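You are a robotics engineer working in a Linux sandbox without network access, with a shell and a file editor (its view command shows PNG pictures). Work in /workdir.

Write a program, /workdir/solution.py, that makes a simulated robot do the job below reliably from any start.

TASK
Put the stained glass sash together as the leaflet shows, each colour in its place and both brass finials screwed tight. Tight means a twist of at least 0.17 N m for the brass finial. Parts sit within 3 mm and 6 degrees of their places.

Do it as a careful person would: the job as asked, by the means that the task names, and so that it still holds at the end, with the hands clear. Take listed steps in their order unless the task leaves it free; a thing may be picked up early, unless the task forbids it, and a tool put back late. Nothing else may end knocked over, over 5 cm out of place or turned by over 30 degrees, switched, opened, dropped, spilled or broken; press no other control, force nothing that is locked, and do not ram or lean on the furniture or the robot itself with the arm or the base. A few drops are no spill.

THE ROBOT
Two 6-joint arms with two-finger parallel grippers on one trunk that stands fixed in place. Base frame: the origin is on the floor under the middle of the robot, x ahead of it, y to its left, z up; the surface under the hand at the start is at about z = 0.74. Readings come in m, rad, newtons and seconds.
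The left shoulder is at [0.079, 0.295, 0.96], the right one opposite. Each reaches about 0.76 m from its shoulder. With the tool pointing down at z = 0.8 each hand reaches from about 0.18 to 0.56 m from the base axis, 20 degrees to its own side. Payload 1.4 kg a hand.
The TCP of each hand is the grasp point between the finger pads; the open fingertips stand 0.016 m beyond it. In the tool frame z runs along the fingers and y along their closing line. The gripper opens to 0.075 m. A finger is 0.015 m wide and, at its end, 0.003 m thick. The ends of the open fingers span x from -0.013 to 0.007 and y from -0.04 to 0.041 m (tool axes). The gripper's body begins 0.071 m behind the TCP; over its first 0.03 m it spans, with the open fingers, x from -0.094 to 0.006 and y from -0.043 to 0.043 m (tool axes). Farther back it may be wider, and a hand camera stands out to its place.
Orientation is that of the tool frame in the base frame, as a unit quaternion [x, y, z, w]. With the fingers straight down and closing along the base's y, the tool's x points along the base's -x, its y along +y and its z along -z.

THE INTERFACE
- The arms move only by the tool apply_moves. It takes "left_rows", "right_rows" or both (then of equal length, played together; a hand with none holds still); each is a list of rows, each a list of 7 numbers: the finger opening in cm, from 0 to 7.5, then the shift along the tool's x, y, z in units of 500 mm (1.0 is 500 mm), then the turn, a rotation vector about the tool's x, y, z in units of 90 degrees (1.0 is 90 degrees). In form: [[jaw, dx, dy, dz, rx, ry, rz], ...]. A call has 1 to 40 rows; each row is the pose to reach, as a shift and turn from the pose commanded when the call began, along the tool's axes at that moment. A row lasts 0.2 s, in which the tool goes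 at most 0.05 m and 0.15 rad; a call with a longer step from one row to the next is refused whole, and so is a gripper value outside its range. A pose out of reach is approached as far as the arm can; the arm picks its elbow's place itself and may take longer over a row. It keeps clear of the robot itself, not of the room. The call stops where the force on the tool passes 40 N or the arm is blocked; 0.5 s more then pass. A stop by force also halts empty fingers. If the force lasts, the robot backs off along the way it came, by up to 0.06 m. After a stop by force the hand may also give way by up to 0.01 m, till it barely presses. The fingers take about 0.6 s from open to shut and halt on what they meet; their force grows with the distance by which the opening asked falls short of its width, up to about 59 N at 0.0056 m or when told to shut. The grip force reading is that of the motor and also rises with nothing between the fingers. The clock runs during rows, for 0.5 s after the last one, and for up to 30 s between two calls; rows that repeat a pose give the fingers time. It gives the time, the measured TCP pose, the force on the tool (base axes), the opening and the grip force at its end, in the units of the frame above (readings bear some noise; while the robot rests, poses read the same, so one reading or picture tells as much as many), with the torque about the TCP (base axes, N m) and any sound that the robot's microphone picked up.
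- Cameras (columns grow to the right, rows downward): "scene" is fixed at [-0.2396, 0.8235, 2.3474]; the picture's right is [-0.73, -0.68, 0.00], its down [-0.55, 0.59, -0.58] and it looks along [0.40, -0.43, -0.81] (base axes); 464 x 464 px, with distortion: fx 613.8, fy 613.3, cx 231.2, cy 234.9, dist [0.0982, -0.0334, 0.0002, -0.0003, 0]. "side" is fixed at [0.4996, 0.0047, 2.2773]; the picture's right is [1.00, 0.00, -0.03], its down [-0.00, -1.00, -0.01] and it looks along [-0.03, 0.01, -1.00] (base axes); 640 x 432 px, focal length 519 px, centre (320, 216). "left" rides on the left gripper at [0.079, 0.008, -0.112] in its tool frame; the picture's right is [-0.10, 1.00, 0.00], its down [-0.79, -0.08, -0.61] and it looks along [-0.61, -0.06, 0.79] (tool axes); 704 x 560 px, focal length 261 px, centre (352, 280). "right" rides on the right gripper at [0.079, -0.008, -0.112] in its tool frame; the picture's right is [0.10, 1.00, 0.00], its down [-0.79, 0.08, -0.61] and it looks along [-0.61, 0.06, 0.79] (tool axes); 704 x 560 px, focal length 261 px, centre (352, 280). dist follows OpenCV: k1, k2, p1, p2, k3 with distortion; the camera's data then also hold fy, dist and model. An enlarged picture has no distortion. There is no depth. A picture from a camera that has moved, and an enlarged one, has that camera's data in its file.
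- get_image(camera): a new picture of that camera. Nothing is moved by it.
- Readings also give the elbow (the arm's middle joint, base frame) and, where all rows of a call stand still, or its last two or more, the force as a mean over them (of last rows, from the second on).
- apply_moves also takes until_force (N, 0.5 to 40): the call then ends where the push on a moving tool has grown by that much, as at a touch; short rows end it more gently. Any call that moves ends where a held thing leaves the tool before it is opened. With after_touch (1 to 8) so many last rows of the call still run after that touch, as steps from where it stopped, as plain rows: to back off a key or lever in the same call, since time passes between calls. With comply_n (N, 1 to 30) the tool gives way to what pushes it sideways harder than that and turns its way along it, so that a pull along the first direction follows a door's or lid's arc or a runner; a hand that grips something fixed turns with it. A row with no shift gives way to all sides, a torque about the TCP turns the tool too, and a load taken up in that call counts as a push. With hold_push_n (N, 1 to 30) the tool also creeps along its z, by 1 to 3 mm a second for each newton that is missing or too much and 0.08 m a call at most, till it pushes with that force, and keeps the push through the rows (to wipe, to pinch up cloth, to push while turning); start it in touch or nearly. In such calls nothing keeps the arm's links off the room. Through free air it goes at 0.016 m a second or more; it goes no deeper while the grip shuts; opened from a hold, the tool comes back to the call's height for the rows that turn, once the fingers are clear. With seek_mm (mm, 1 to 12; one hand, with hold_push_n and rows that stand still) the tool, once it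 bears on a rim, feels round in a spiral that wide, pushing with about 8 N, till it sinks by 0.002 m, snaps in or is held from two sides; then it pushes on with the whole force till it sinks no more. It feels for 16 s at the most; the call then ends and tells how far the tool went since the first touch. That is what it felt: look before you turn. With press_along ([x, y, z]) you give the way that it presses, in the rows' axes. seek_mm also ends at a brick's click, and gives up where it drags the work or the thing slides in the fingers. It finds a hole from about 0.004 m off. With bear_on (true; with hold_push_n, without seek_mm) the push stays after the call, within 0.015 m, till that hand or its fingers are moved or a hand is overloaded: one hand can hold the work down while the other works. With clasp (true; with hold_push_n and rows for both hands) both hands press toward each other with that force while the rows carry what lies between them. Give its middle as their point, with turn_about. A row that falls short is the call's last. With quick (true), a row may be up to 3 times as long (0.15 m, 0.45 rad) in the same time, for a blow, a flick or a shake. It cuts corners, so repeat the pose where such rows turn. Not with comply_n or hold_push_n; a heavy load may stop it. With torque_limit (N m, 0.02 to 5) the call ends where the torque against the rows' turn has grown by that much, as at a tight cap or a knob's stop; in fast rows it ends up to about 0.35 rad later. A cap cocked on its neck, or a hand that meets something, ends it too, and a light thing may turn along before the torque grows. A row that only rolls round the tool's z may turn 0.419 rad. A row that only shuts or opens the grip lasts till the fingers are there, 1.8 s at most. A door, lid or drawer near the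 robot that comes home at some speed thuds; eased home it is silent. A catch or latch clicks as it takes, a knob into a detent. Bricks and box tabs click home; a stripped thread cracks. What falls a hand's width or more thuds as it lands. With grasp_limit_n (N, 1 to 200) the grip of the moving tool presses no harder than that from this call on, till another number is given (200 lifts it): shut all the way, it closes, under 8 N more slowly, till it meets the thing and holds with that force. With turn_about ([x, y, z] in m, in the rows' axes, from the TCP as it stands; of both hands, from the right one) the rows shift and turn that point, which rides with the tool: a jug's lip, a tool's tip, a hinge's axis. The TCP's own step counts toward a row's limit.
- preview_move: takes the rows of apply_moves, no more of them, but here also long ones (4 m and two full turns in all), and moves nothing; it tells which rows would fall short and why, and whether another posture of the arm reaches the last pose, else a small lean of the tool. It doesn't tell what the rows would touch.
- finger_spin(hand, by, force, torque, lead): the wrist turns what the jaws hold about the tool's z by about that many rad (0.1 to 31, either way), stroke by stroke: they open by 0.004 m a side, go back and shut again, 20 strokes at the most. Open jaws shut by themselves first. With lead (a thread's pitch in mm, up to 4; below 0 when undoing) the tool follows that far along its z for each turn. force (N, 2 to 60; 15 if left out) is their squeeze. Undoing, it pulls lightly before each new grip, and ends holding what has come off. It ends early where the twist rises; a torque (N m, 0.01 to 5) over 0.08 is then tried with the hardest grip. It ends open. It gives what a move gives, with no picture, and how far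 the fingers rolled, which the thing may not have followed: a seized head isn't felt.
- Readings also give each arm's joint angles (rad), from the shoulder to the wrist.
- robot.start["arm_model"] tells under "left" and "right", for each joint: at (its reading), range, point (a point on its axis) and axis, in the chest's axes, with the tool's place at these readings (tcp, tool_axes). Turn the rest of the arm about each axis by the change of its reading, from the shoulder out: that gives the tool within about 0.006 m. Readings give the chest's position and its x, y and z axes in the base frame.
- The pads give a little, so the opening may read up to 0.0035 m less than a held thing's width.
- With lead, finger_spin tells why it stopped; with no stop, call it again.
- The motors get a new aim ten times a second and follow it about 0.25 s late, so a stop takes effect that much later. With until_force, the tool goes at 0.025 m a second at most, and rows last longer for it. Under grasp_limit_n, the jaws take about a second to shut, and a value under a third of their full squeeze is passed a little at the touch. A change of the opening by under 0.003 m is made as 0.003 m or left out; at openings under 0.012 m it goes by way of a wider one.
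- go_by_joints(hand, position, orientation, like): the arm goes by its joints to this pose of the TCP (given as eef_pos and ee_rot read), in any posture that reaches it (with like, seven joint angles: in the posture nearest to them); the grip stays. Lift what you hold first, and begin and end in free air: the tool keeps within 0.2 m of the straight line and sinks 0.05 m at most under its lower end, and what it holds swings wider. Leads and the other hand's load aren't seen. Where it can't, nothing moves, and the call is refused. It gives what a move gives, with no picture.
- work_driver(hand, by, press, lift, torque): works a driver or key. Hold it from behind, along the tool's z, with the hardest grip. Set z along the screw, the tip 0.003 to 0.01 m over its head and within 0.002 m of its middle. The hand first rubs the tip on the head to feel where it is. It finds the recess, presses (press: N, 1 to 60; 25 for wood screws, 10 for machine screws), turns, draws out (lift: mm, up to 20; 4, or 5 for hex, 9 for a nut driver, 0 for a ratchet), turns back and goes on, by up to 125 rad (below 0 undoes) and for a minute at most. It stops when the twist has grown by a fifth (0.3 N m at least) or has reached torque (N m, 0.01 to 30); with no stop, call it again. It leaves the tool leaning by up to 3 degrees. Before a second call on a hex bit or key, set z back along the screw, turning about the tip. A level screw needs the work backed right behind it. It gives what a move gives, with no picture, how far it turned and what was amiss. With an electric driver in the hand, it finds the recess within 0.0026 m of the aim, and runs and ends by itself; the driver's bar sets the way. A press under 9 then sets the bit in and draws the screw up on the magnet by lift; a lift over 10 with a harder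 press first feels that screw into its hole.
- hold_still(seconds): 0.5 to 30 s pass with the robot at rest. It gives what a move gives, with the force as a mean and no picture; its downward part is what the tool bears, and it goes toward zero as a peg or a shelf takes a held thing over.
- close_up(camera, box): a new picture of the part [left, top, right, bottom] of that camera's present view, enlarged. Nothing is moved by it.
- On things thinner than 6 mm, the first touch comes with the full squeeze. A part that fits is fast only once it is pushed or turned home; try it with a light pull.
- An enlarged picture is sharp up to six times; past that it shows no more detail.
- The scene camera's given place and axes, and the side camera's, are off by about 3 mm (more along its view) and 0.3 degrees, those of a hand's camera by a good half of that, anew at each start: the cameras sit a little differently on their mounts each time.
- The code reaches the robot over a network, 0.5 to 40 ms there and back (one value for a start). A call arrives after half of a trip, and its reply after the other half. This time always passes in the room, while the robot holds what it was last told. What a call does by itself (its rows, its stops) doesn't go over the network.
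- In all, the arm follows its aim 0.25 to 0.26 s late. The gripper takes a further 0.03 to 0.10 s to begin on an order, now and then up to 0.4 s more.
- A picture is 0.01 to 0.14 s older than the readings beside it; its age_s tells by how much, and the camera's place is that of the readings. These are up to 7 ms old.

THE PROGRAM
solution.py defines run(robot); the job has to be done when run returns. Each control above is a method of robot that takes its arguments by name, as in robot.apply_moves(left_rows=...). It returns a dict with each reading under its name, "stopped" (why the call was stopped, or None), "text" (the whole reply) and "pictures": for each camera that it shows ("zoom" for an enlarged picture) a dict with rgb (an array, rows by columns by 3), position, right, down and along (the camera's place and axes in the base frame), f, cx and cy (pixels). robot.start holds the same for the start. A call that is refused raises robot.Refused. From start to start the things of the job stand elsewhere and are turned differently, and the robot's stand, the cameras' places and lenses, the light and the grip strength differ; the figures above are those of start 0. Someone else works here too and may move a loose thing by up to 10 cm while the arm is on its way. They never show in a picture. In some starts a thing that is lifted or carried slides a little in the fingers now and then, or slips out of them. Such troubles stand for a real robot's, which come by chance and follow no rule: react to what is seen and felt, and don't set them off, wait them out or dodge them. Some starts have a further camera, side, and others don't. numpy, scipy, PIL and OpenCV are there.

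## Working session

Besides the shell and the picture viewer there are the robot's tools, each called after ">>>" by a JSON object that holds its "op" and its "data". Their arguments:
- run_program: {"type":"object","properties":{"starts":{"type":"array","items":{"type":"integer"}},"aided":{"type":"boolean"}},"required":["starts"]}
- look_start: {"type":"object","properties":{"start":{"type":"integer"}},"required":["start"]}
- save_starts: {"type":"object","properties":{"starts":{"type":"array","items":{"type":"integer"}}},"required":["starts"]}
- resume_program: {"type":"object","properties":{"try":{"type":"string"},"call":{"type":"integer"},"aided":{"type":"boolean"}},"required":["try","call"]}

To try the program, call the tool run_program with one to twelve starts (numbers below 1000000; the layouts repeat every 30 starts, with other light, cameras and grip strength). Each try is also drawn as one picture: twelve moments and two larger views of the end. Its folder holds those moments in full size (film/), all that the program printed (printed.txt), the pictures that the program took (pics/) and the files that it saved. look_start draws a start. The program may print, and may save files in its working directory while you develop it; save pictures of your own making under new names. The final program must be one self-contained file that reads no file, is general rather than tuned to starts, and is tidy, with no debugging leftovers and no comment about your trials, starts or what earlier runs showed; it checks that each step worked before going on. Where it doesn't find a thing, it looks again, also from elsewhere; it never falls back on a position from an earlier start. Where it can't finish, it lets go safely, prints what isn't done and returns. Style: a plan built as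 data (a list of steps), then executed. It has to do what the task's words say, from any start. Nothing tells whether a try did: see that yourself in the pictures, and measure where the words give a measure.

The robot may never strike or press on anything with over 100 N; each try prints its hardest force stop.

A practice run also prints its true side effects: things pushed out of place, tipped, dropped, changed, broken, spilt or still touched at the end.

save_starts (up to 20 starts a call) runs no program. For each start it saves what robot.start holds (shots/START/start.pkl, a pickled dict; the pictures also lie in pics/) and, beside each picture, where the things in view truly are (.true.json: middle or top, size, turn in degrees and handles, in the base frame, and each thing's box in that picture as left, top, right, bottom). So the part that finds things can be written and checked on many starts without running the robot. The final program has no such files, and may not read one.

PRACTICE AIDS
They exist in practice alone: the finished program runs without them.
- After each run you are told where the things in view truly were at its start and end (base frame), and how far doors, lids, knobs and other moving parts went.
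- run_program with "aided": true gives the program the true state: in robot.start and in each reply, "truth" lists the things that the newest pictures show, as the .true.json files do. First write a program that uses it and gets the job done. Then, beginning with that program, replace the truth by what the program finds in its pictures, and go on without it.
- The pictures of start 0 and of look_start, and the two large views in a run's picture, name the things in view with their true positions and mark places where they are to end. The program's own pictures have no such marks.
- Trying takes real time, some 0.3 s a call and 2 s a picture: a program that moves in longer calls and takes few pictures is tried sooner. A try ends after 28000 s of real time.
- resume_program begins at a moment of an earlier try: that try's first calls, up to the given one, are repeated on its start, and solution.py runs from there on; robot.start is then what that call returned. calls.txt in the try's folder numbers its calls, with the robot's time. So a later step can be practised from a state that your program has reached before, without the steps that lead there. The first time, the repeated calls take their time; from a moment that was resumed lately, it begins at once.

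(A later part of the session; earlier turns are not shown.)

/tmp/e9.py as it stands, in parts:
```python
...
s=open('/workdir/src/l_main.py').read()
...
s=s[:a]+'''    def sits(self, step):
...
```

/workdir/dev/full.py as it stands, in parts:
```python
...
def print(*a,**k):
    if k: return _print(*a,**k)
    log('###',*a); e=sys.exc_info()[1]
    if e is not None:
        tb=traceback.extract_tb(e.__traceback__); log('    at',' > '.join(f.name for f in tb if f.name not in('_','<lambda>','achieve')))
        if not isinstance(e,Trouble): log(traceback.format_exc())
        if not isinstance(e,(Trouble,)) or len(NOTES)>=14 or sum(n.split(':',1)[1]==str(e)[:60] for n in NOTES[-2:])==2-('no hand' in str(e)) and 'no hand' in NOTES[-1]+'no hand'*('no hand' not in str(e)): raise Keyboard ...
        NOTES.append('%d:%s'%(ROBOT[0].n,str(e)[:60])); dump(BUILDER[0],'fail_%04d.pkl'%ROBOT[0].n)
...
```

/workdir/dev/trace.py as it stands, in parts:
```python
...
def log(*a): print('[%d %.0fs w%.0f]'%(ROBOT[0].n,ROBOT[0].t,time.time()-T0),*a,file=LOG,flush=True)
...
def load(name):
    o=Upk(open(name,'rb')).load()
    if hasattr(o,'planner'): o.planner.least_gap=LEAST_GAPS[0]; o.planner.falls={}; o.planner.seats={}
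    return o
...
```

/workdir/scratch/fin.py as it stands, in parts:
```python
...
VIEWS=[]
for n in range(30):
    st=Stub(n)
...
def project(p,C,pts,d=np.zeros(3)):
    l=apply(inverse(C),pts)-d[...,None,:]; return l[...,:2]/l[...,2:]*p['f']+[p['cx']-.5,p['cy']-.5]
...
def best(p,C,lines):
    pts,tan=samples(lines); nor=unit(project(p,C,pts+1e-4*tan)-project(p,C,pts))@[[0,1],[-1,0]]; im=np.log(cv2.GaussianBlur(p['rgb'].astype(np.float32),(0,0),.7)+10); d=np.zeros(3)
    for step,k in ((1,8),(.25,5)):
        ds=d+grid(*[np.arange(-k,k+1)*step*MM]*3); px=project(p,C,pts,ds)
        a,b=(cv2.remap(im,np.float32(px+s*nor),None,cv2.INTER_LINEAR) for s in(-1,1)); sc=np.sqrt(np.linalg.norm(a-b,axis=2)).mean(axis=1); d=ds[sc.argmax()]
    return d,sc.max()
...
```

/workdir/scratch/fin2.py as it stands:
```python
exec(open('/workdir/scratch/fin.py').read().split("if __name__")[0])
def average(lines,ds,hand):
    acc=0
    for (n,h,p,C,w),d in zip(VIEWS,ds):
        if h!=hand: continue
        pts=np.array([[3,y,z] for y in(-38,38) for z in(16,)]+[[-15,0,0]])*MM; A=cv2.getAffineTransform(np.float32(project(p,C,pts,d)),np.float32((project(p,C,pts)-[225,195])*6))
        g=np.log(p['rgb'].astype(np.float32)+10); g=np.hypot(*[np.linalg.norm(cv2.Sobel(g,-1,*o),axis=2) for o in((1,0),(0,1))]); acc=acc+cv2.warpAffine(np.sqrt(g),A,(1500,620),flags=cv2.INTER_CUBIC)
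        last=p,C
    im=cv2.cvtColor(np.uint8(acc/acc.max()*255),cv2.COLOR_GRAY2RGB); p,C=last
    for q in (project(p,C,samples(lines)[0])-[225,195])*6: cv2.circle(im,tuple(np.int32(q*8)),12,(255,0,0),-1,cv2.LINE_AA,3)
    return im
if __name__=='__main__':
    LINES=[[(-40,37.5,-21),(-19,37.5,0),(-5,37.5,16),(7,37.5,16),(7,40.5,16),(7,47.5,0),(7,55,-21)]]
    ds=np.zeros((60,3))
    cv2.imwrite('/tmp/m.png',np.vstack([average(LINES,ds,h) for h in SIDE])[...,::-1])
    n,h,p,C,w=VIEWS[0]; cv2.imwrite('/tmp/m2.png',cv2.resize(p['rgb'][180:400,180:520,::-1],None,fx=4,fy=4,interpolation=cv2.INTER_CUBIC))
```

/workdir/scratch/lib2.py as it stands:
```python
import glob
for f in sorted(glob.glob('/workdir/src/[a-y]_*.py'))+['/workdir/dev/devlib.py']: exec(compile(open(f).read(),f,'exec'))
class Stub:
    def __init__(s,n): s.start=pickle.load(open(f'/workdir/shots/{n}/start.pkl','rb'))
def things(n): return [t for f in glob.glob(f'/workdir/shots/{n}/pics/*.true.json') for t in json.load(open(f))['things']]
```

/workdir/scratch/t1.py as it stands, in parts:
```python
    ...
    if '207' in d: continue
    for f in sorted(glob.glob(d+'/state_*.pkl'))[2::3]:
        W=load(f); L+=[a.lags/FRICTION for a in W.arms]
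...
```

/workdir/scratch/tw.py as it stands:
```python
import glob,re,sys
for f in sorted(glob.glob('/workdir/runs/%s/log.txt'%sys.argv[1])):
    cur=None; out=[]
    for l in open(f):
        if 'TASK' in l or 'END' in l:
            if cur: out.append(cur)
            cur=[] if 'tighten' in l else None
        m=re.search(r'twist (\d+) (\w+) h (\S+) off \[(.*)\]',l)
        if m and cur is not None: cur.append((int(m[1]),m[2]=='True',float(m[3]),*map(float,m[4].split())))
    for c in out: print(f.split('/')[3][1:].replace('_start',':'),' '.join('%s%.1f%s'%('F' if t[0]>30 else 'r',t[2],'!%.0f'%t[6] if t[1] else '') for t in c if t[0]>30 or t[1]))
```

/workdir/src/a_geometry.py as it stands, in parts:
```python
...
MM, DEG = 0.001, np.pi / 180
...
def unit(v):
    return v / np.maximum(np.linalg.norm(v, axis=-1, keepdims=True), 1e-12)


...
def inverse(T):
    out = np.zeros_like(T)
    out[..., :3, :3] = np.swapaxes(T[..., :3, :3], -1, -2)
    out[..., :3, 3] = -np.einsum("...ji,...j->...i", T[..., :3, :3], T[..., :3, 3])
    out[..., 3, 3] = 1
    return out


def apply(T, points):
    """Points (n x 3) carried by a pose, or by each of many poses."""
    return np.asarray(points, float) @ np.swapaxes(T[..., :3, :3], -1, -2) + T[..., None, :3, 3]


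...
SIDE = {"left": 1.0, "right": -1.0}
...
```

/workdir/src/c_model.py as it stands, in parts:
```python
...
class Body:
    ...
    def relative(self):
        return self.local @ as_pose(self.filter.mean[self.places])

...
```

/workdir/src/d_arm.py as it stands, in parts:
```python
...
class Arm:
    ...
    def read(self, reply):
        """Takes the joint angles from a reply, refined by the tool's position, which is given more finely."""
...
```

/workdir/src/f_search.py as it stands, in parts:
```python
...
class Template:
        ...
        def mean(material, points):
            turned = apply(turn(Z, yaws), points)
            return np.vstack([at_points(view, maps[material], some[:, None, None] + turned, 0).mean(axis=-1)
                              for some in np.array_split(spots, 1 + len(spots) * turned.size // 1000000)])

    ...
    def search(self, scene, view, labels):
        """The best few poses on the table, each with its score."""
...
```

View /tmp/m.png

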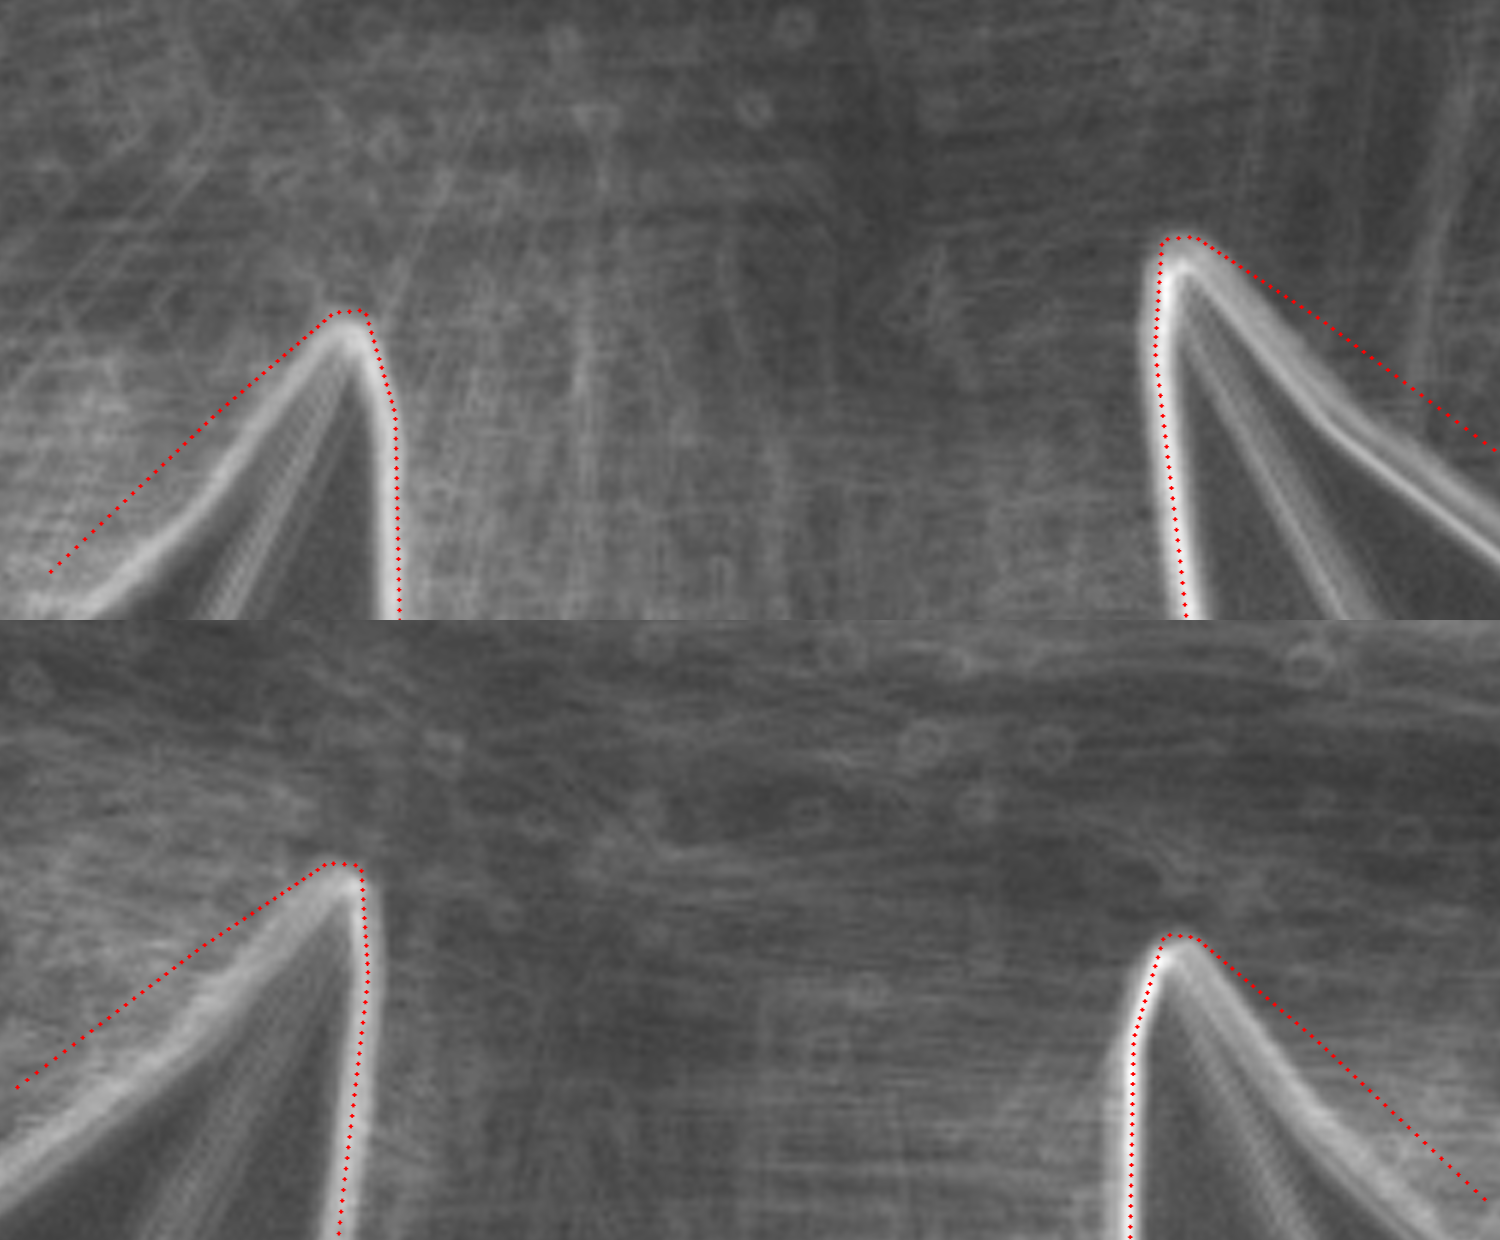

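View /tmp/m2.png

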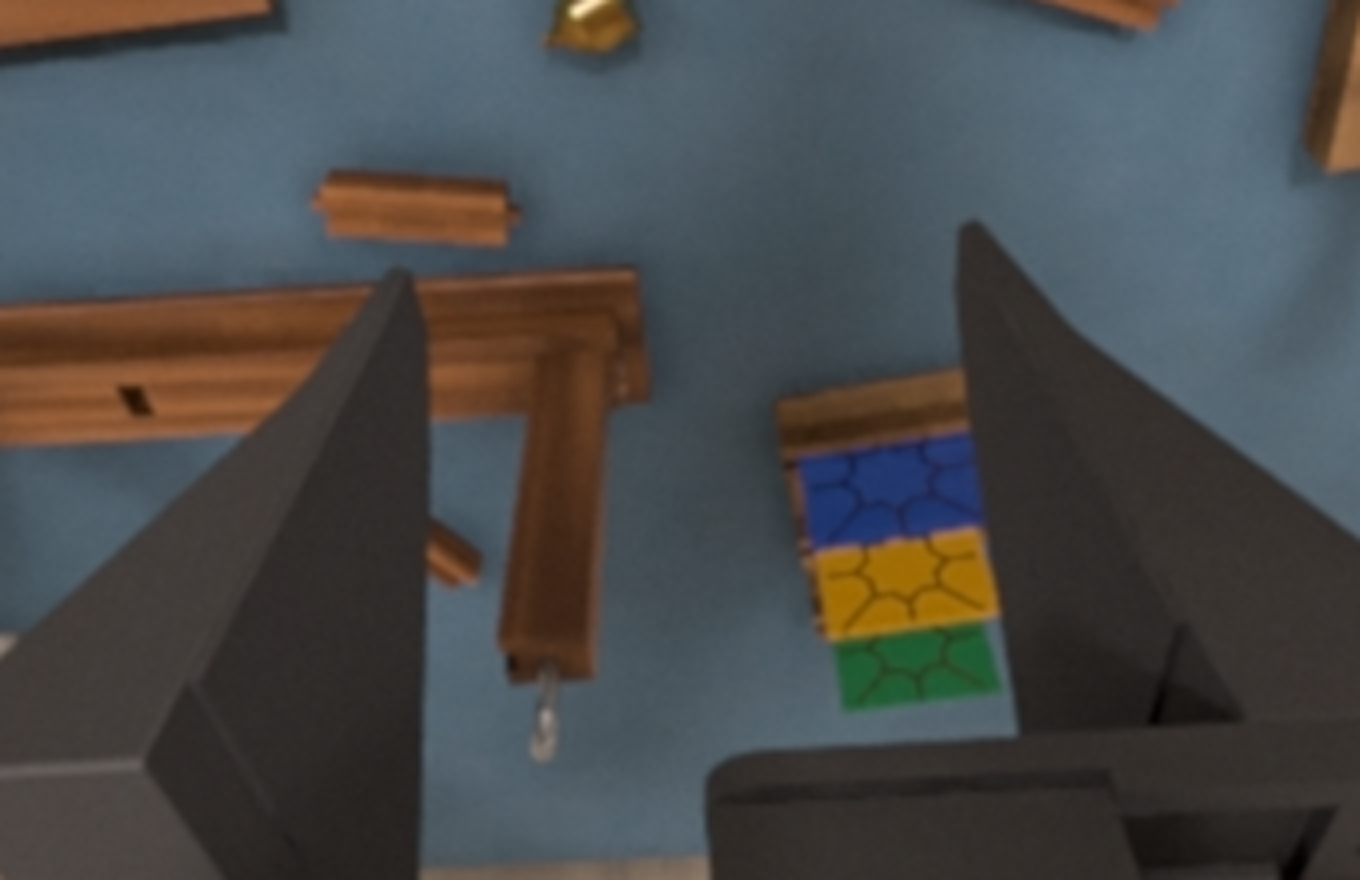

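```bash
cd /workdir; export OMP_NUM_THREADS=1; cat > scratch/fin3.py <<'E'
exec(open('/workdir/scratch/fin2.py').read().split("\nif __name__")[0])
n,h,p,C,w=VIEWS[0]
def back(px,x=7):
    r=np.r_[(np.array(px)/6+[225,195]-[p['cx']-.5,p['cy']-.5])/p['f'],1]@C[:3,:3].T; return (C[:3,3]+r*(x*MM-C[0,3])/r[0])/MM
print([back(q).round(1) for q in[(1195,250),(1345,410),(1500,525),(335,320),(195,510),(80,610)]])
IM=[np.log(cv2.GaussianBlur(p['rgb'].astype(np.float32),(0,0),.7)+10) for n,h,p,C,w in VIEWS]
def lines(v): return [[(-30,v[0],-11),(v[1],v[2],v[3]),(v[4],v[5],v[6]),(7,v[7],v[8]),(7,v[9],v[10]),(7,v[11],-25)]]
def score(v,ds):
    P=[np.array(lines(v)[0])*[1,s,1]*MM for s in(-1,1)]; t=(np.arange(12)[:,None]+.5)/12
    pts=np.vstack([a+t*(b-a) for l in P for a,b in zip(l,l[1:])]); tan=np.vstack([t*0+unit(b-a) for l in P for a,b in zip(l,l[1:])]); tot=0
    for (n,h,p,C,w),im,d in zip(VIEWS,IM,ds):
        px=project(p,C,pts,d); nor=unit(project(p,C,pts+1e-4*tan,d)-px)@[[0,1],[-1,0]]
        a,b=(cv2.remap(im,np.float32(px+s*nor)[None],None,cv2.INTER_LINEAR) for s in(-1,1)); tot+=np.sqrt(np.linalg.norm(a-b,axis=2)).mean()
    return tot/60
v=np.array([37.5,-5,37.5,16,7,37.5,15,40.3,15,42.5,-5,48.]); v[9:12]=back((1345,410))[1],back((1345,410))[2],back((1500,525))[1]
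for it in range(3):
    r=[best(p,C,lines(v)) for n,h,p,C,w in VIEWS]; ds=np.array([x[0] for x in r]); sc=np.array([x[1] for x in r]); print((ds.mean(0)/MM).round(2),(ds.std(0)/MM).round(2),sc.min(),sc.mean())
    ds[::2]-=ds[::2].mean(0); ds[1::2]-=ds[1::2].mean(0)
    for step in(.8,.4,.4,.2,.1):
        for j in(0,2,3,5,6,7,8,9,10,11):
            c=[v+np.eye(12)[j]*step*k for k in(-1,0,1)]; v=c[np.argmax([score(x,ds) for x in c])]
    print(v.round(2))
cv2.imwrite('/tmp/m.png',np.vstack([average(lines(v),ds,h) for h in SIDE])[...,::-1]); print((ds/MM).round(1).T)
E
time python scratch/fin3.py | tail -30
```

```text
[array([ 7. , 40.5, 14.2]), array([  7. ,  46.1, -12.7]), array([  7. ,  52.3, -27.9]), array([  7. , -40.2,  15.3]), array([  7. , -45.4, -13.6]), array([  7. , -50.9, -25.1])]
[-0.08 -2.64  1.49] [0.88 1.18 2.95] 0.6592223 0.75463873
[ 38.4   -5.    37.5   16.2    7.    37.6   13.1   39.4   13.1   44.35 -14.64  50.43]
[-0.08 -0.12  0.16] [0.87 1.16 2.79] 0.6780186 0.8025969
[ 38.4   -5.    37.6   16.1    7.    37.4   13.    39.6   12.2   44.35 -13.74  49.23]
[-0.08 -0.03 -0.05] [0.88 1.17 2.74] 0.69118327 0.8201471
[ 38.4   -5.    37.6   16.3    7.    37.3   12.7   39.4   12.7   44.35 -13.74  49.13]
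[[ 1.3  0.6 -0.7 -0.1  0.3  0.6  0.3 -0.1 -1.  -0.4  1.  -0.6 -0.5 -0.1  1.  -0.1  0.5 -0.1 -1.2 -0.6 -0.2  0.9 -1.2  0.9  0.8 -0.4 -1.7 -0.1  0.3 -0.6 -0.5  1.4  0.3 -0.6  0.3  1.4  0.  -0.6  1.5
  -0.6  1.   0.9 -0.7  0.4 -1.2  0.4  0.8  1.9 -0.7 -0.9  1.5 -0.9 -0.5  0.6 -0.2 -0.1 -0.7 -2.4  0.5 -0.6]
 [ 1.4 -0.6  2.4  0.6  0.2 -0.6  0.2  2.1 -1.1  0.1 -1.6 -0.9 -1.1 -0.4  1.7 -2.6 -1.1  1.9 -0.1  2.1 -1.8 -0.4  1.4  0.4  0.2  1.4 -0.1  0.1  0.2 -0.1 -0.6  0.4 -2.1 -0.1 -1.1  0.1 -0.3  0.1  0.7
   0.1  0.2 -2.9 -0.6  0.1  1.7 -0.9  0.9 -0.9 -1.1  0.6  1.4 -0.4 -0.8 -0.6 -0.1  0.4  1.2 -0.4 -0.3  0.6]
 [ 4.  -0.9 -0.   0.1 -3.5  0.6 -1.5  1.1 -0.3 -0.4  1.7 -2.9 -2.8  0.9 -1.5 -1.1  0.2  3.1  3.2 -3.1  3.2 -1.1  0.5  4.4 -3.8  0.6 -3.3  1.1  0.5 -2.6 -2.  -1.1  1.7 -1.1 -6.8 -3.1  4.2  2.1 -1.
  -1.9  2.  -4.9  1.  -0.1 -1.5 -0.4  1.5  2.4 -0.3  3.9  2.2  3.1  2.  -2.9  0.5  1.6  2.   3.1 -1.8 -0.9]]
real	0m14.501s
user	0m15.130s
sys	0m0.900s
```

View /tmp/m.png

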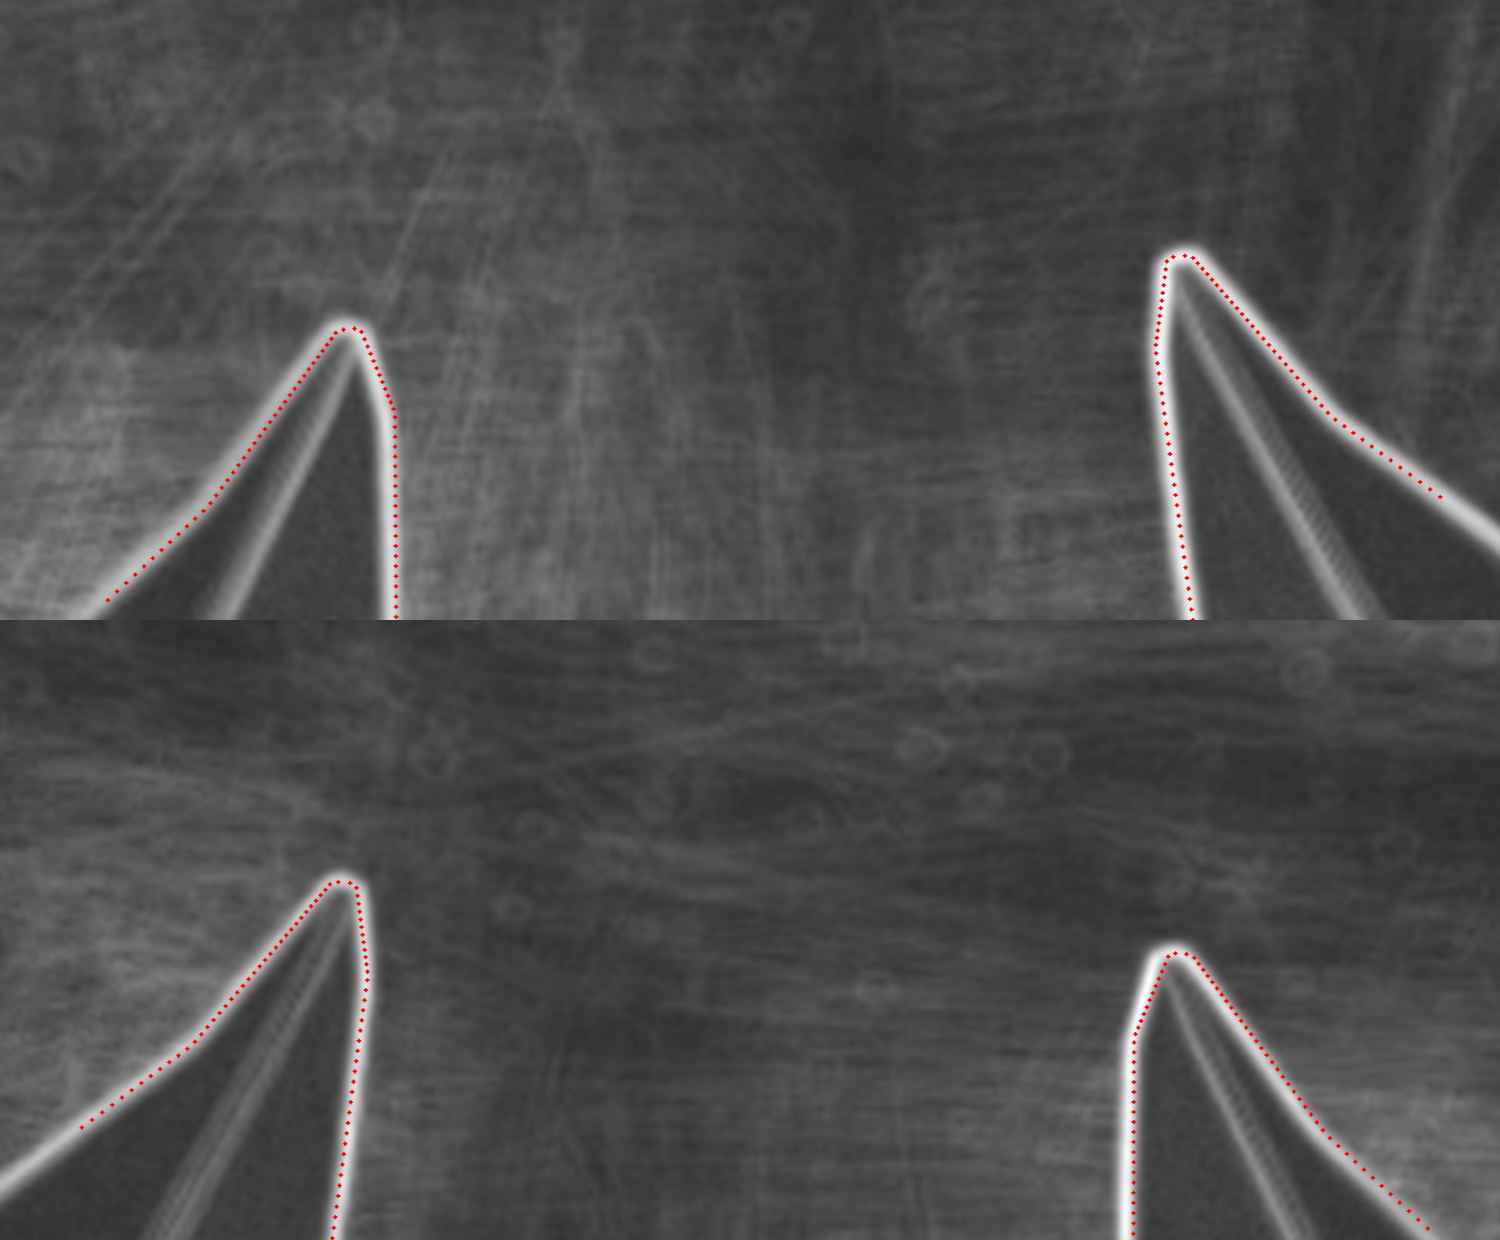

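```bash
cd /workdir; export OMP_NUM_THREADS=1; cat scratch/lib3.py; ls runs/035_start311 | head -40; sed -n 1,200p dev/trace.py
```

```text
exec(open('/workdir/scratch/lib2.py').read()); os.makedirs('/tmp/mock',exist_ok=True); os.chdir('/tmp/mock')
exec(compile(open('/workdir/dev/trace.py').read(),'trace','exec'))
class Dummy: n=0;t=0
ROBOT[0]=Dummy()
calls.txt
fail_0046.pkl
fail_0752.pkl
fail_0787.pkl
fail_0801.pkl
film
film.png
loc_0046.pkl
loc_0052.pkl
loc_0752.pkl
loc_0759.pkl
log.txt
o0046_0.jpg
o0052_0.jpg
o0052_1.jpg
o0752_0.jpg
o0752_1.jpg
o0759_0.jpg
o0759_1.jpg
p0055.jpg
p0767.jpg
p0768.jpg
p0771.jpg
pics
printed.txt
solution.py
state_0000.pkl
state_0042.pkl
state_0169.pkl
state_0197.pkl
state_0228.pkl
state_0260.pkl
state_0302.pkl
state_0349.pkl
state_0380.pkl
state_0429.pkl
state_0462.pkl
state_0496.pkl
state_0535.pkl
state_0583.pkl
import io,traceback,functools
LOG=open('log.txt','w') if 'Stub' not in globals() else sys.stdout
SAVE_OVERLAYS=False
class Counted:
    def __init__(s,robot,n=0): s.__dict__.update(robot=robot,n=n,start=robot.start,Refused=robot.Refused,t=0,last=None)
    def __getattr__(s,name):
        f=getattr(s.robot,name)
        def call(**k):
            s.n+=1; w=time.time(); r=f(**k); s.t=r.get('t',s.t); s.last=r; a=STATS.setdefault(name,[0,0,0]); a[0]+=1; a[1]+=round(time.time()-w,2); a[2]+=len(k.get('left_rows') or k.get('right_rows') or [])
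            txt=r.get('text','')
            extra=[l for l in txt.split('\n') if not l.startswith(('t:','left_','right_','chest ')) and l.strip() and 'joints allow' not in l] if name not in ('get_image','close_up') else []
            if extra: log('   !',name,' | '.join(extra)[:400])
            return r
        return call
STATS={}; ROBOT=[None]; T0=time.time()
def log(*a): print('[%d %.0fs w%.0f]'%(ROBOT[0].n,ROBOT[0].t,time.time()-T0),*a,file=LOG,flush=True)
class Pk(pickle.Pickler):
    def persistent_id(s,o):
        if o is ROBOT[0]: return 'robot'
        if isinstance(o,np.ndarray) and o.dtype==np.uint8 and o.ndim==3: return ('png',cv2.imencode('.jpg',o,[cv2.IMWRITE_JPEG_QUALITY,97])[1].tobytes())
        if isinstance(o,Shape): return 'shape:'+next(k for k,v in SHAPES.items() if v is o)
        if isinstance(o,type) and globals().get(o.__name__) is o: return 'class:'+o.__name__
class Upk(pickle.Unpickler):
    def persistent_load(s,p): return cv2.imdecode(np.frombuffer(p[1],np.uint8),1) if p[0]=='png' else ROBOT[0] if p=='robot' else SHAPES[p[6:]] if p[:6]=='shape:' else globals()[p[6:]]
def dump(obj,name):
    try: Pk(open(name,'wb')).dump(obj)
    except Exception as e: log('dump failed',repr(e))
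def load(name):
    o=Upk(open(name,'rb')).load()
    if hasattr(o,'planner'): o.planner.least_gap=LEAST_GAPS[0]; o.planner.falls={}; o.planner.seats={}
    return o
def wrap(cls,name):
    def deco(f):
        old=getattr(cls,name); setattr(cls,name,lambda s,*a,**k: f(old,s,*a,**k)); return f
    return deco
FITS=[]; _fit=fit
def fit(scene,views,bodies,**k):
    r=_fit(scene,views,bodies,**k); FITS.append((views,r)); return r
def in_seat(fitting): return tw(inverse(fitting.seat())@fitting.part.pose()@inverse(fitting.twist))
@wrap(Hands,'locate')
def _(old,s,bodies,arms,*a,**k):
    FITS.clear(); before=[b.pose() for b in bodies]; rel=[b.relative() for b in bodies]; ok=False
    saved=s.scene.save()
    try: r=old(s,bodies,arms,*a,**k); ok=True; return r
    finally:
        log('  look' if ok else '  LOST',''.join(a.hand[0] for a in arms),'; '.join('%s %s d%s'%(b,'/'.join('%.2f'%r.get(b,-1) for _,r in FITS),tw(inverse(T)@b.relative()).round(1)) for b,T in zip(bodies,rel)))
        if FITS and (SAVE_OVERLAYS or not ok):
            for i,v in enumerate(FITS[0][0]): overlay(s.scene,v,'o%04d_%d.jpg'%(ROBOT[0].n,i))
        if FITS and (SAVE_OVERLAYS or not ok): dump((s.scene,saved,bodies,FITS[0][0]),'loc_%04d.pkl'%ROBOT[0].n)
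@wrap(Worker,'take')
def _(old,s,way):
    log('take',way.body,way.arm,'grasp',tw(way.grasp.poses).round(0),'rough' if way.grasp.rough else '','at',way.body.centre().round(3)*100); old(s,way); log('  width %.1f force %.0f'%(way.arm.width*1000,way.arm.reply[way.arm.hand+'_gripper_force']))
@wrap(Worker,'settle')
def _(old,s,arm,target,point=FINGERTIP,*a,**k):
    n=ROBOT[0].n; m=arm.miss(target,point); old(s,arm,target,point,*a,**k); log('  settle',ROBOT[0].n-n,m*1000,'->',arm.miss(target,point)*1000,tw(target@inverse(arm.pose()))[3:])
def traced(name):
    @wrap(Worker,name)
    def _(old,s,fitting,*a,**k):
        saved={n:getattr(Arm,n) for n in ('steer','press','glide')}; tr=[]
        for n,f in saved.items(): setattr(Arm,n,lambda a_,*b,f=f,n=n,**c: (f(a_,*b,**c),tr.append(('' if n=='steer' else n[0].upper())+'(%.1f %.1f %.1f)'%tuple(in_seat(fitting)[:3])))[0])
        r=None
        try: r=old(s,fitting,*a,**k); return r
        finally:
            for n,f in saved.items(): setattr(Arm,n,f)
            log('  '+name,r,' '.join(tr),in_seat(fitting)[3:].round(1))
traced('enter'); traced('lower')
def wrench(arm): return 'F',np.round(arm.reply[arm.hand+'_wrist_force'],1),'T',np.round(arm.reply[arm.hand+'_wrist_torque'],2)
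@wrap(Worker,'twist')
def _(old,s,arm,tools,grip,*a):
    r=old(s,arm,tools,grip,*a); log('  twist',grip,r,'h %.1f'%((tools[0][2,3]-s.frame.pose()[2,3])/MM-183-20),'off',tw(inverse(tools[0])@arm.pose())[[0,1,2,5]].round(1)); return r
@wrap(Surveyor,'prove')
def _(old,s,t,v,T,fallen):
    FITS.clear(); r=old(s,t,v,T,fallen); b=t.group[0]
    if FITS and (r or fallen): log('  prove',b,r,(T[:2,3]*100).round(0),' '.join('/'.join('%.0f'%(100*f[1].get(x,0)) for x in t.group) for f in FITS),*([b.centre()*1000,b.pose()[2,:3]] if r and fallen else []))
    if FITS and fallen: overlay(s.scene,FITS[-1][0][-1],'p%04d.jpg'%ROBOT[0].n)
    FITS.clear(); return r
@wrap(Surveyor,'hunt')
def _(old,s,g,v,l):
    FITS.clear(); r=old(s,g,v,l); b=g[0]
    if r: log('  hunt',b,g not in s.missing,' '.join('%.0f'%(100*f[1].get(b,0)) for f in FITS),b.centre()*1000,b.pose()[2,:3])
    for i,v in enumerate(FITS[-1][0] if FITS else []): overlay(s.scene,v,'h%04d_%d.jpg'%(ROBOT[0].n,i))
    FITS.clear(); return r
@wrap(Surveyor,'overview')
def _(old,s,arm):
    r=old(s,arm); log(' overview',arm,'%.2f'%np.median(list(FITS[-1][1].values()) or [0]),[str(g[0]) for g in s.missing]); overlay(s.scene,r[0],'v%04d.jpg'%ROBOT[0].n); FITS.clear(); return r
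def xy(T): return '(%.0f,%.0f,%.0f)'%(T[0,3]*100,T[1,3]*100,np.degrees(np.arctan2(T[1,1],T[0,1]))-90)
def moves_text(moves): return ' '.join(f"{m.body.kind[:3]}{m.arm.hand[0].upper()}{'~'*int(m.grasp.rough)}{'!'*int(m.body.kind=='frame' and m.grasp.widths<.025)}" for m in moves)
@wrap(Planner,'rehearse')
def _(old,s,site,*a):
    t=time.process_time(); r=old(s,site,*a); log('site',xy(site),'bad',r[1],'%.0fs'%(time.process_time()-t),moves_text(r[0])); return r
@wrap(Worker,'carry')
def _(old,s,way): log('CARRY',way.body,'to',xy(way.goal)); old(s,way); log('  down at',xy(way.body.pose()))
```

```bash
cd /workdir; export OMP_NUM_THREADS=1; cat > scratch/fin4.py <<'E'
exec(open('/workdir/scratch/fin.py').read().split("if __name__")[0].replace('lib2','lib3').replace('range(30)','range(0)'))
import glob
L=[[(-30,38.4,-11),(-5,37.6,16.3),(7,37.3,12.7),(7,39.4,12.7),(7,44.35,-13.74),(7,49.1,-25)]]
out=[]
for r in sorted(glob.glob('/workdir/runs/03[2-5]_*')):
    try: W=load(sorted(glob.glob(r+'/state_*.pkl'))[-1])
    except Exception as e: print(r,e); continue
    if W.done<14: continue
    for arm in W.arms:
        c=arm.camera; v=c.whole; p=dict(rgb=v.rgb,f=v.f,cx=v.middle[0]+.5,cy=v.middle[1]+.5); d,sc=best(p,c.local,L)
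        tip=np.array([[0,0,8*MM]]); e=(apply(inverse(c.local),tip)-apply(inverse(c.relative()),tip))[0]
        sg=np.sqrt(np.diag(W.scene.filter.covariance)[c.places][:3])
        err=c.local[:3,:3]@(d-e); out.append(np.r_[d,e,err]/MM)
        if '035' in r or abs(err[2])>2*MM: print(r[-12:],arm.hand[0],(d/MM).round(1),(e/MM).round(1),(sg/MM).round(1),'tool err',(err/MM).round(1),'%.2f'%sc)
out=np.array(out); print(len(out),out.mean(0).round(2),out.std(0).round(2)); print([np.polyfit(out[:,i],out[:,3+i],1).round(2) for i in range(3)],[np.corrcoef(out[:,i],out[:,3+i])[0,1].round(2) for i in range(3)])
E
time python scratch/fin4.py | tail -60
```

```text
032_start205 r [-0.5 -0.5 -2.5] [-0.7 -0.9  0.8] [0.3 0.6 0.5] tool err [ 1.7  0.1 -2.9] 0.83
032_start207 r [-0.5  0.5 -1.8] [-0.5 -0.7  0.1] [0.3 0.6 0.5] tool err [ 0.1 -0.  -2.2] 0.84
032_start212 r [-0.2  2.  -2. ] [-0.1 -0.4 -0.3] [0.3 0.6 0.5] tool err [-0.8 -0.  -2.8] 0.86
032_start221 r [-2.2  0.8  3.2] [-2.   0.7 -0. ] [0.4 0.7 0.6] tool err [-2.  -0.1  2.6] 0.80
032_start228 l [-0.8  0.5 -1.5] [-0.7 -0.2  1.3] [0.3 0.6 0.5] tool err [ 1.2  0.  -2.6] 0.76
032_start228 r [ 0.5  1.  -0.5] [ 0.5 -0.7  0.8] [0.4 0.6 0.6] tool err [-0.6  0.1 -2.1] 0.89
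032_start229 r [-1.8  2.  -1.2] [-1.7  0.  -0. ] [0.4 0.6 0.6] tool err [-0.8  0.  -2.2] 0.82
033_start241 l [ 0.  -1.5  3.8] [-0.2 -0.6  0.4] [0.3 0.6 0.5] tool err [-1.3  0.1  3.1] 0.85
033_start245 l [-0.8  0.5 -4.8] [-0.4 -0.2  0.4] [0.4 0.6 0.6] tool err [ 2.7 -0.1 -4.5] 0.73
033_start246 r [-1.5  3.  -0.5] [-1.2 -0.2 -0.2] [0.3 0.6 0.5] tool err [-2.4 -0.1 -2.2] 0.87
033_start247 r [-0.2 -0.2  5.2] [-0.  -0.7  1.8] [0.4 0.7 0.6] tool err [-2.5  0.   2.4] 0.78
033_start248 r [-0.8  2.5 -3. ] [-0.9  0.2 -0.4] [0.4 0.6 0.6] tool err [-0.2  0.1 -3.5] 0.75
033_start253 l [-0.8  1.  -1.8] [-0.6  0.   1.4] [0.3 0.6 0.5] tool err [ 1.2 -0.1 -3. ] 0.81
033_start256 l [ 1.5 -1.   4.2] [ 1.3 -0.7  1.8] [0.3 0.6 0.5] tool err [-1.2  0.1  2.1] 0.74
035_start300 l [-1.5 -1.   2.5] [-1.5  0.1  0.8] [0.3 0.6 0.5] tool err [-0.2 -0.1  2.1] 0.76
035_start300 r [-1.8 -0.8  2.5] [-1.8 -0.9  0.8] [0.3 0.6 0.5] tool err [-1.1  0.1  1.3] 0.90
035_start302 l [ 1.  -2.5 -0.5] [ 1.2 -1.2  1.1] [0.4 0.6 0.5] tool err [ 2.   0.  -0.5] 0.79
035_start302 r [0.8 0.  3.8] [ 0.9 -0.4  1.2] [0.3 0.6 0.5] tool err [-1.8  0.1  1.8] 0.84
035_start305 l [ 0.8 -0.5  1. ] [ 0.9 -0.8  0.9] [0.4 0.7 0.6] tool err [-0.3 -0.2 -0.1] 0.74
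035_start305 r [0.8 0.5 1. ] [0.9 0.1 0.1] [0.3 0.6 0.5] tool err [-0.8 -0.1  0.5] 0.89
035_start307 l [-1.2  0.5  1.2] [-1.3 -1.4 -0. ] [0.3 0.6 0.5] tool err [-2.2 -0.1 -0.1] 0.69
035_start307 r [-2.2  1.   1.2] [-2.2 -0.2  0.5] [0.4 0.7 0.6] tool err [-1.4  0.  -0.1] 0.77
035_start309 l [1.  0.2 5.5] [ 0.6 -0.2  1. ] [0.4 0.6 0.5] tool err [-3.2  0.1  3.3] 0.76
035_start309 r [ 1.   1.  -1.5] [ 0.9 -0.3  0.1] [0.3 0.6 0.5] tool err [-0.1  0.1 -2.1] 0.85
035_start311 l [0.8 0.5 1. ] [ 0.7 -0.6  1. ] [0.3 0.6 0.5] tool err [-0.9 -0.  -0.7] 0.74
035_start311 r [ 1.8  1.2 -4.8] [ 1.6 -1.1 -0.1] [0.3 0.6 0.5] tool err [ 1.   0.1 -5.1] 0.71
035_start314 l [ 0.5 -0.2  4.5] [ 0.3 -0.3  1.4] [0.3 0.6 0.5] tool err [-1.9  0.   2.5] 0.84
035_start314 r [0.  2.  0.5] [0.1 0.2 0.4] [0.3 0.6 0.5] tool err [-1.5  0.1 -1. ] 0.90
035_start315 l [-1.2 -0.5  0.5] [-1.   0.1  0.3] [0.4 0.6 0.5] tool err [ 0.4 -0.2  0.5] 0.84
035_start315 r [ 0.2  0.  -5.2] [-0.1 -0.7 -0. ] [0.3 0.6 0.5] tool err [ 2.7  0.1 -4.5] 0.87
035_start318 l [ 0.8  0.2 -1.8] [ 0.8 -0.9  0.2] [0.4 0.6 0.5] tool err [ 0.3  0.  -2.2] 0.80
035_start318 r [ 1. -1. -2.] [ 0.8 -0.9  0.5] [0.3 0.6 0.5] tool err [ 1.6  0.1 -1.9] 1.01
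035_start325 l [-0.8 -0.5 -0.8] [-0.7 -0.2 -0.2] [0.3 0.6 0.5] tool err [ 0.6  0.  -0.2] 0.81
035_start325 r [ 0.   0.5 -1.8] [-0.2 -0.1  1.5] [0.3 0.6 0.5] tool err [ 1.5  0.  -2.9] 0.88
035_start329 l [-1.8 -1.5  0.8] [-1.7 -0.1  0.6] [0.3 0.6 0.5] tool err [1.  0.1 1. ] 0.81
035_start329 r [0.2 1.5 1.5] [0.4 0.1 0.3] [0.3 0.6 0.5] tool err [-1.8  0.   0.1] 0.74
60 [-0.2   0.3   0.37 -0.2  -0.32  0.6  -0.35  0.01 -0.56] [1.12 1.18 2.43 1.09 0.46 0.63 1.42 0.1  1.93]
[array([ 0.96, -0.01]), array([ 0.17, -0.37]), array([0.15, 0.55])] [np.float64(0.99), np.float64(0.43), np.float64(0.56)]
real	0m4.676s
user	0m4.548s
sys	0m0.426s
```

```bash
cd /workdir; export OMP_NUM_THREADS=1
python - <<'E'
import glob,re,numpy as np
o=[];s=[]
for f in glob.glob('/workdir/runs/03[2-5]_*/log.txt'):
    prev=''
    for l in open(f):
        m=re.search(r'twist (\d+) (\w+) h (\S+) off \[(.*)\]',l)
        if m:
            o.append([int(m[1]),float(m[3]),*map(float,m[4].split())])
            m2=re.search(r'-> \[(.*?)\]',prev)
            if m2: s.append(list(map(float,m2[1].split())))
        if 'settle' in l: prev=l
o=np.array(o); s=np.array(s); print(len(o)); 
for g in (25,45): print(g,np.percentile(o[o[:,0]==g][:,4],[0,1,10,50,90,99,100]))
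print('miss z before grip',np.percentile(s[:,2],[0,1,10,50,90,99,100]))
E
python scratch/tw.py '03[2-5]_*' | cut -c1-110 | head -70; cat dev/mock.py | head -80
```

```text
992
25 [-2.2   -1.017 -0.2    0.6    1.6    3.017  3.7  ]
45 [-2.2   -1.493 -0.7    0.4    1.2    2.093  2.5  ]
miss z before grip [-2.63   -1.539  -0.719   0.135   1.04    2.1309  3.49  ]
32:197 F0.6 F0.5 F0.3 F0.1 F-0.1 F-0.2!5 F-0.2!1
32:197 F0.7 F0.5 F0.4 F0.2 F0.1 F-0.1!48 F-0.2!8
32:205 F0.5 F0.4 F0.3 F0.1 F-0.1!41 F-0.1!1
32:205 F0.7 F0.5 F0.4 F0.3 F0.1 F-0.0!39 F-0.1!1
32:207 F0.5 F0.3 F0.1 F0.0 F-0.3 F-0.4!7 F-0.4!0
32:207 F0.4 F0.2 F0.0 F-0.1 F-0.3 F-0.4!20 F-0.4!20
32:212 F0.6 F0.5 F0.4 F0.2 F-0.0 F-0.2!15 F-0.3!16
32:212 F0.6 F0.4 F0.1 F-0.0 F-0.1 F-0.3 F-0.4!50 F-0.6!8
32:221 F0.6 F0.4 F0.3 F0.1 F-0.1 F-0.1!3 F-0.1 F-0.2!0 F-0.2!0
32:221 F0.4 F0.2 F0.1 F-0.0 F-0.3 F-0.4!4 F-0.4!1
32:228 F0.6 F0.4 F0.3 F0.1 F-0.0 F-0.2 F-0.4 F-0.6!7 F-0.6!1
32:228 F0.7 F0.5 F0.3 F0.2 F0.0 F-0.2!25 F-0.2!-0
32:229 F0.6 F0.5 F0.3 F0.2 F-0.0 F-0.1!-0 F-0.1!0
32:229 F0.3 F0.3 F0.1 F-0.1 F-0.2!11 F-0.3!-0
32:232 F0.6 F0.4 F0.2 F0.1 F-0.1 F-0.3 F-0.3!1 F-0.3!-0
32:232 F0.8 F0.7 F0.5 F0.3 F0.2 F0.1 F-0.1 F-0.2!0 F-0.2!1
32:239 F0.5 F0.3 F0.2 F-0.0 F-0.2 F-0.3!16 F-0.4!15
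33:240 F0.6 F0.4 F0.3 F0.1 F-0.1!49 F-0.2!12
33:240 F0.3 F0.0 F-0.1!23 F-0.2!1
33:241 F0.5 F0.3 F0.2 F0.1 F-0.2!18 F-0.2!12
33:241 F0.6 F0.4 F0.2 F0.0 F-0.1 F-0.3!51 F-0.4!4
33:245 F0.4 F0.3 F0.1 F-0.0!6 F-0.0!41
33:245 r0.8!48 F0.5!16 F0.3 F0.3 F0.2 F0.2 F-0.1 F-0.2!50 F-0.3 F-0.3 F-0.4!-0 F-0.4
33:246 F0.5 F0.3 F0.2 F0.1 F-0.1!18 F-0.1!19
33:246 F0.7 F0.6 F0.4 F0.3 F0.2 F0.0 F-0.1!3 F-0.0!0
33:247 F0.6 F0.4 F0.3 F0.1 F-0.1 F-0.2!1 F-0.2!0
33:247 F0.6 F0.5 F0.4 F0.2 F0.1 F-0.1 F-0.2!3 F-0.2!0
33:248 F0.5 F0.3 F0.1 F-0.1 F-0.3!16 F-0.3!6
33:248 F0.6 F0.4 F0.3 F0.2 F-0.1 F-0.2 F-0.3!0 F-0.3!-0
33:252 F0.8 F0.7 F0.5 F0.4 F0.3 F0.1!14 F0.1!13
33:252 F0.3 F0.2 F0.0 F-0.0 F-0.3!25 F-0.3!1
33:253 F0.5 F0.4 F0.2 F0.1 F-0.1 F-0.3 F-0.4!0 F-0.4!-0
33:253 F0.7 F0.5 F0.4 F0.3 F0.2 F-0.0!10 F-0.1!3
33:256 F0.5 F0.3 F0.2 F-0.1 F-0.2!8 F-0.2!0
33:256 F0.7 F0.5 F0.3 F0.2 F-0.0 F-0.2 F-0.3!6 F-0.3!1
33:261 F0.5 F0.4 F0.3 F0.0 F-0.1 F-0.2 F-0.3!7 F-0.4 F-0.4!1 F-0.4!0
33:261 F0.6 F0.4 F0.3 F0.1 F-0.0 F-0.1 F-0.2!1 F-0.2!1
35:300 F0.5 F0.3 F0.1 F-0.1!14 F-0.0!1
35:300 F0.4 F0.3 F0.0 F-0.2!17 F-0.1!19
35:302 F0.5 F0.3 F0.2 F0.1 F-0.2 F-0.3!1 F-0.3!16
35:302 F0.2 F0.1 F-0.1 F-0.2 F-0.4 F-0.5 F-0.7!1 F-0.7!1
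35:305 F0.5 F0.4 F0.2 F0.1 F-0.2 F-0.4 F-0.4!4 F-0.5!4
35:305 F0.5 F0.2 F0.0 F-0.2 F-0.3 F-0.4 F-0.6!4 F-0.6!4
35:307 F0.5 F0.4 F0.3 F0.0 F0.0!0 F-0.1!0
35:307 F0.7 F0.5 F0.4 F0.3 F0.2 F0.0!50 F-0.1!12
35:309 F0.6 F0.5 F0.3 F0.1 F0.0 F-0.1 F-0.3!20 F-0.3!21
35:309 F0.3 F0.1 F-0.1 F-0.2 F-0.4 F-0.5 F-0.6!1 F-0.6!1
35:311 r1.2!11 F0.8 F0.1!18
35:314 F0.6 F0.4 F0.3 F0.2 F-0.0!48 F-0.1!9
35:314 F0.6 F0.4 F0.3 F0.1 F-0.1 F-0.3 F-0.3!2 F-0.3!1
35:315 F0.5!24 F0.4!14
35:315 F0.5 F0.3 F0.1 F0.1 F-0.2 F-0.3!7 F-0.3!0
35:318 F0.4 F0.3 F0.1 F-0.0 F-0.2 F-0.4!13 F-0.4!13
35:318 F0.8 F0.6 F0.4 F0.2 F0.1 F-0.2 F-0.3!8 F-0.3!9
35:325 F0.5 F0.3 F0.2 F-0.0 F-0.2 F-0.3!1 F-0.3 F-0.3!0 F-0.4!1
35:325 F0.5 F0.3 F0.2 F0.0 F-0.2 F-0.3 F-0.4!0 F-0.4!1
35:329 F0.5 F0.3 F0.2 F0.1 F-0.2 F-0.3!1 F-0.4!0
35:329 F0.5 F0.4 F0.2 F0.0 F-0.1 F-0.2!7 F-0.3!3
class Mock:
    class Refused(Exception): pass
    def __init__(s,n):
        s.start=pickle.load(open(f'/workdir/shots/{n}/start.pkl','rb')); s.start['truth']=things(n)
        s.q={h:np.delete(s.start[h+'_joint angles'],2) for h in SIDE}; s.w={h:.075 for h in SIDE}; s.calls=0; s.rows=0; s.pics=0; s.width_of=lambda h:0.02
    def reply(s,**k):
        s.calls+=1; r=dict(stopped=None,text='',t=0,**k)
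        for h in SIDE:
            r[h+'_joint angles']=np.insert(s.q[h],2,0).tolist(); r[h+'_eef_pos']=chain(h,s.q[h])[6,:3,3].tolist(); r[h+'_grip_width']=s.w[h]
            r[h+'_gripper_force']=0; r[h+'_mean force']=r[h+'_wrist_force']=r[h+'_wrist_torque']=[0,0,0]
        return r
    def apply_moves(s,left_rows=None,right_rows=None,**k):
        for h,rows in (('left',left_rows),('right',right_rows)):
            if rows is None: continue
            assert 1<=len(rows)<=40; T0=chain(h,s.q[h])[6]; P=T0; s.rows+=len(rows)
            for r in rows:
                assert 0<=r[0]<=7.5
                T=T0@as_pose(np.array(r[1:])*np.repeat([.5,np.pi/2],3)); d=as_twist(inverse(P)@T); P=T
                d=d/(3 if k.get("quick") else 1); assert np.linalg.norm(d[:3])<=.05 and (np.linalg.norm(d[3:])<=.15 or np.linalg.norm(d[3:5])<1e-3 and abs(d[5])<.419),d
            s.q[h]=joints_for(h,T); assert not np.isnan(s.q[h]).any(); s.w[h]=r[0]/100 if r[0]>0 else s.width_of(h)
        return s.reply()
    def go_by_joints(s,hand,position,orientation,like): s.q[hand]=joints_for(hand,pose(position,Rotation.from_quat(orientation))); return s.reply()
    def hold_still(s,seconds): return s.reply()
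    def finger_spin(s,**k): r=s.reply(); r['stopped']='tight'; return r
    def get_image(s,camera): s.pics+=1; return s.reply(pictures={camera:s.start['pictures'][camera]})
    def close_up(s,camera,box): s.pics+=1; return s.reply(pictures={'zoom':s.start['pictures'][camera]})
def fit(scene,views,bodies,**k): return {b:.6 for b in bodies}
def overlay(*a,**k): pass
FRICTION*=1e-3
def bore_evidence(*a): return 0.0
```

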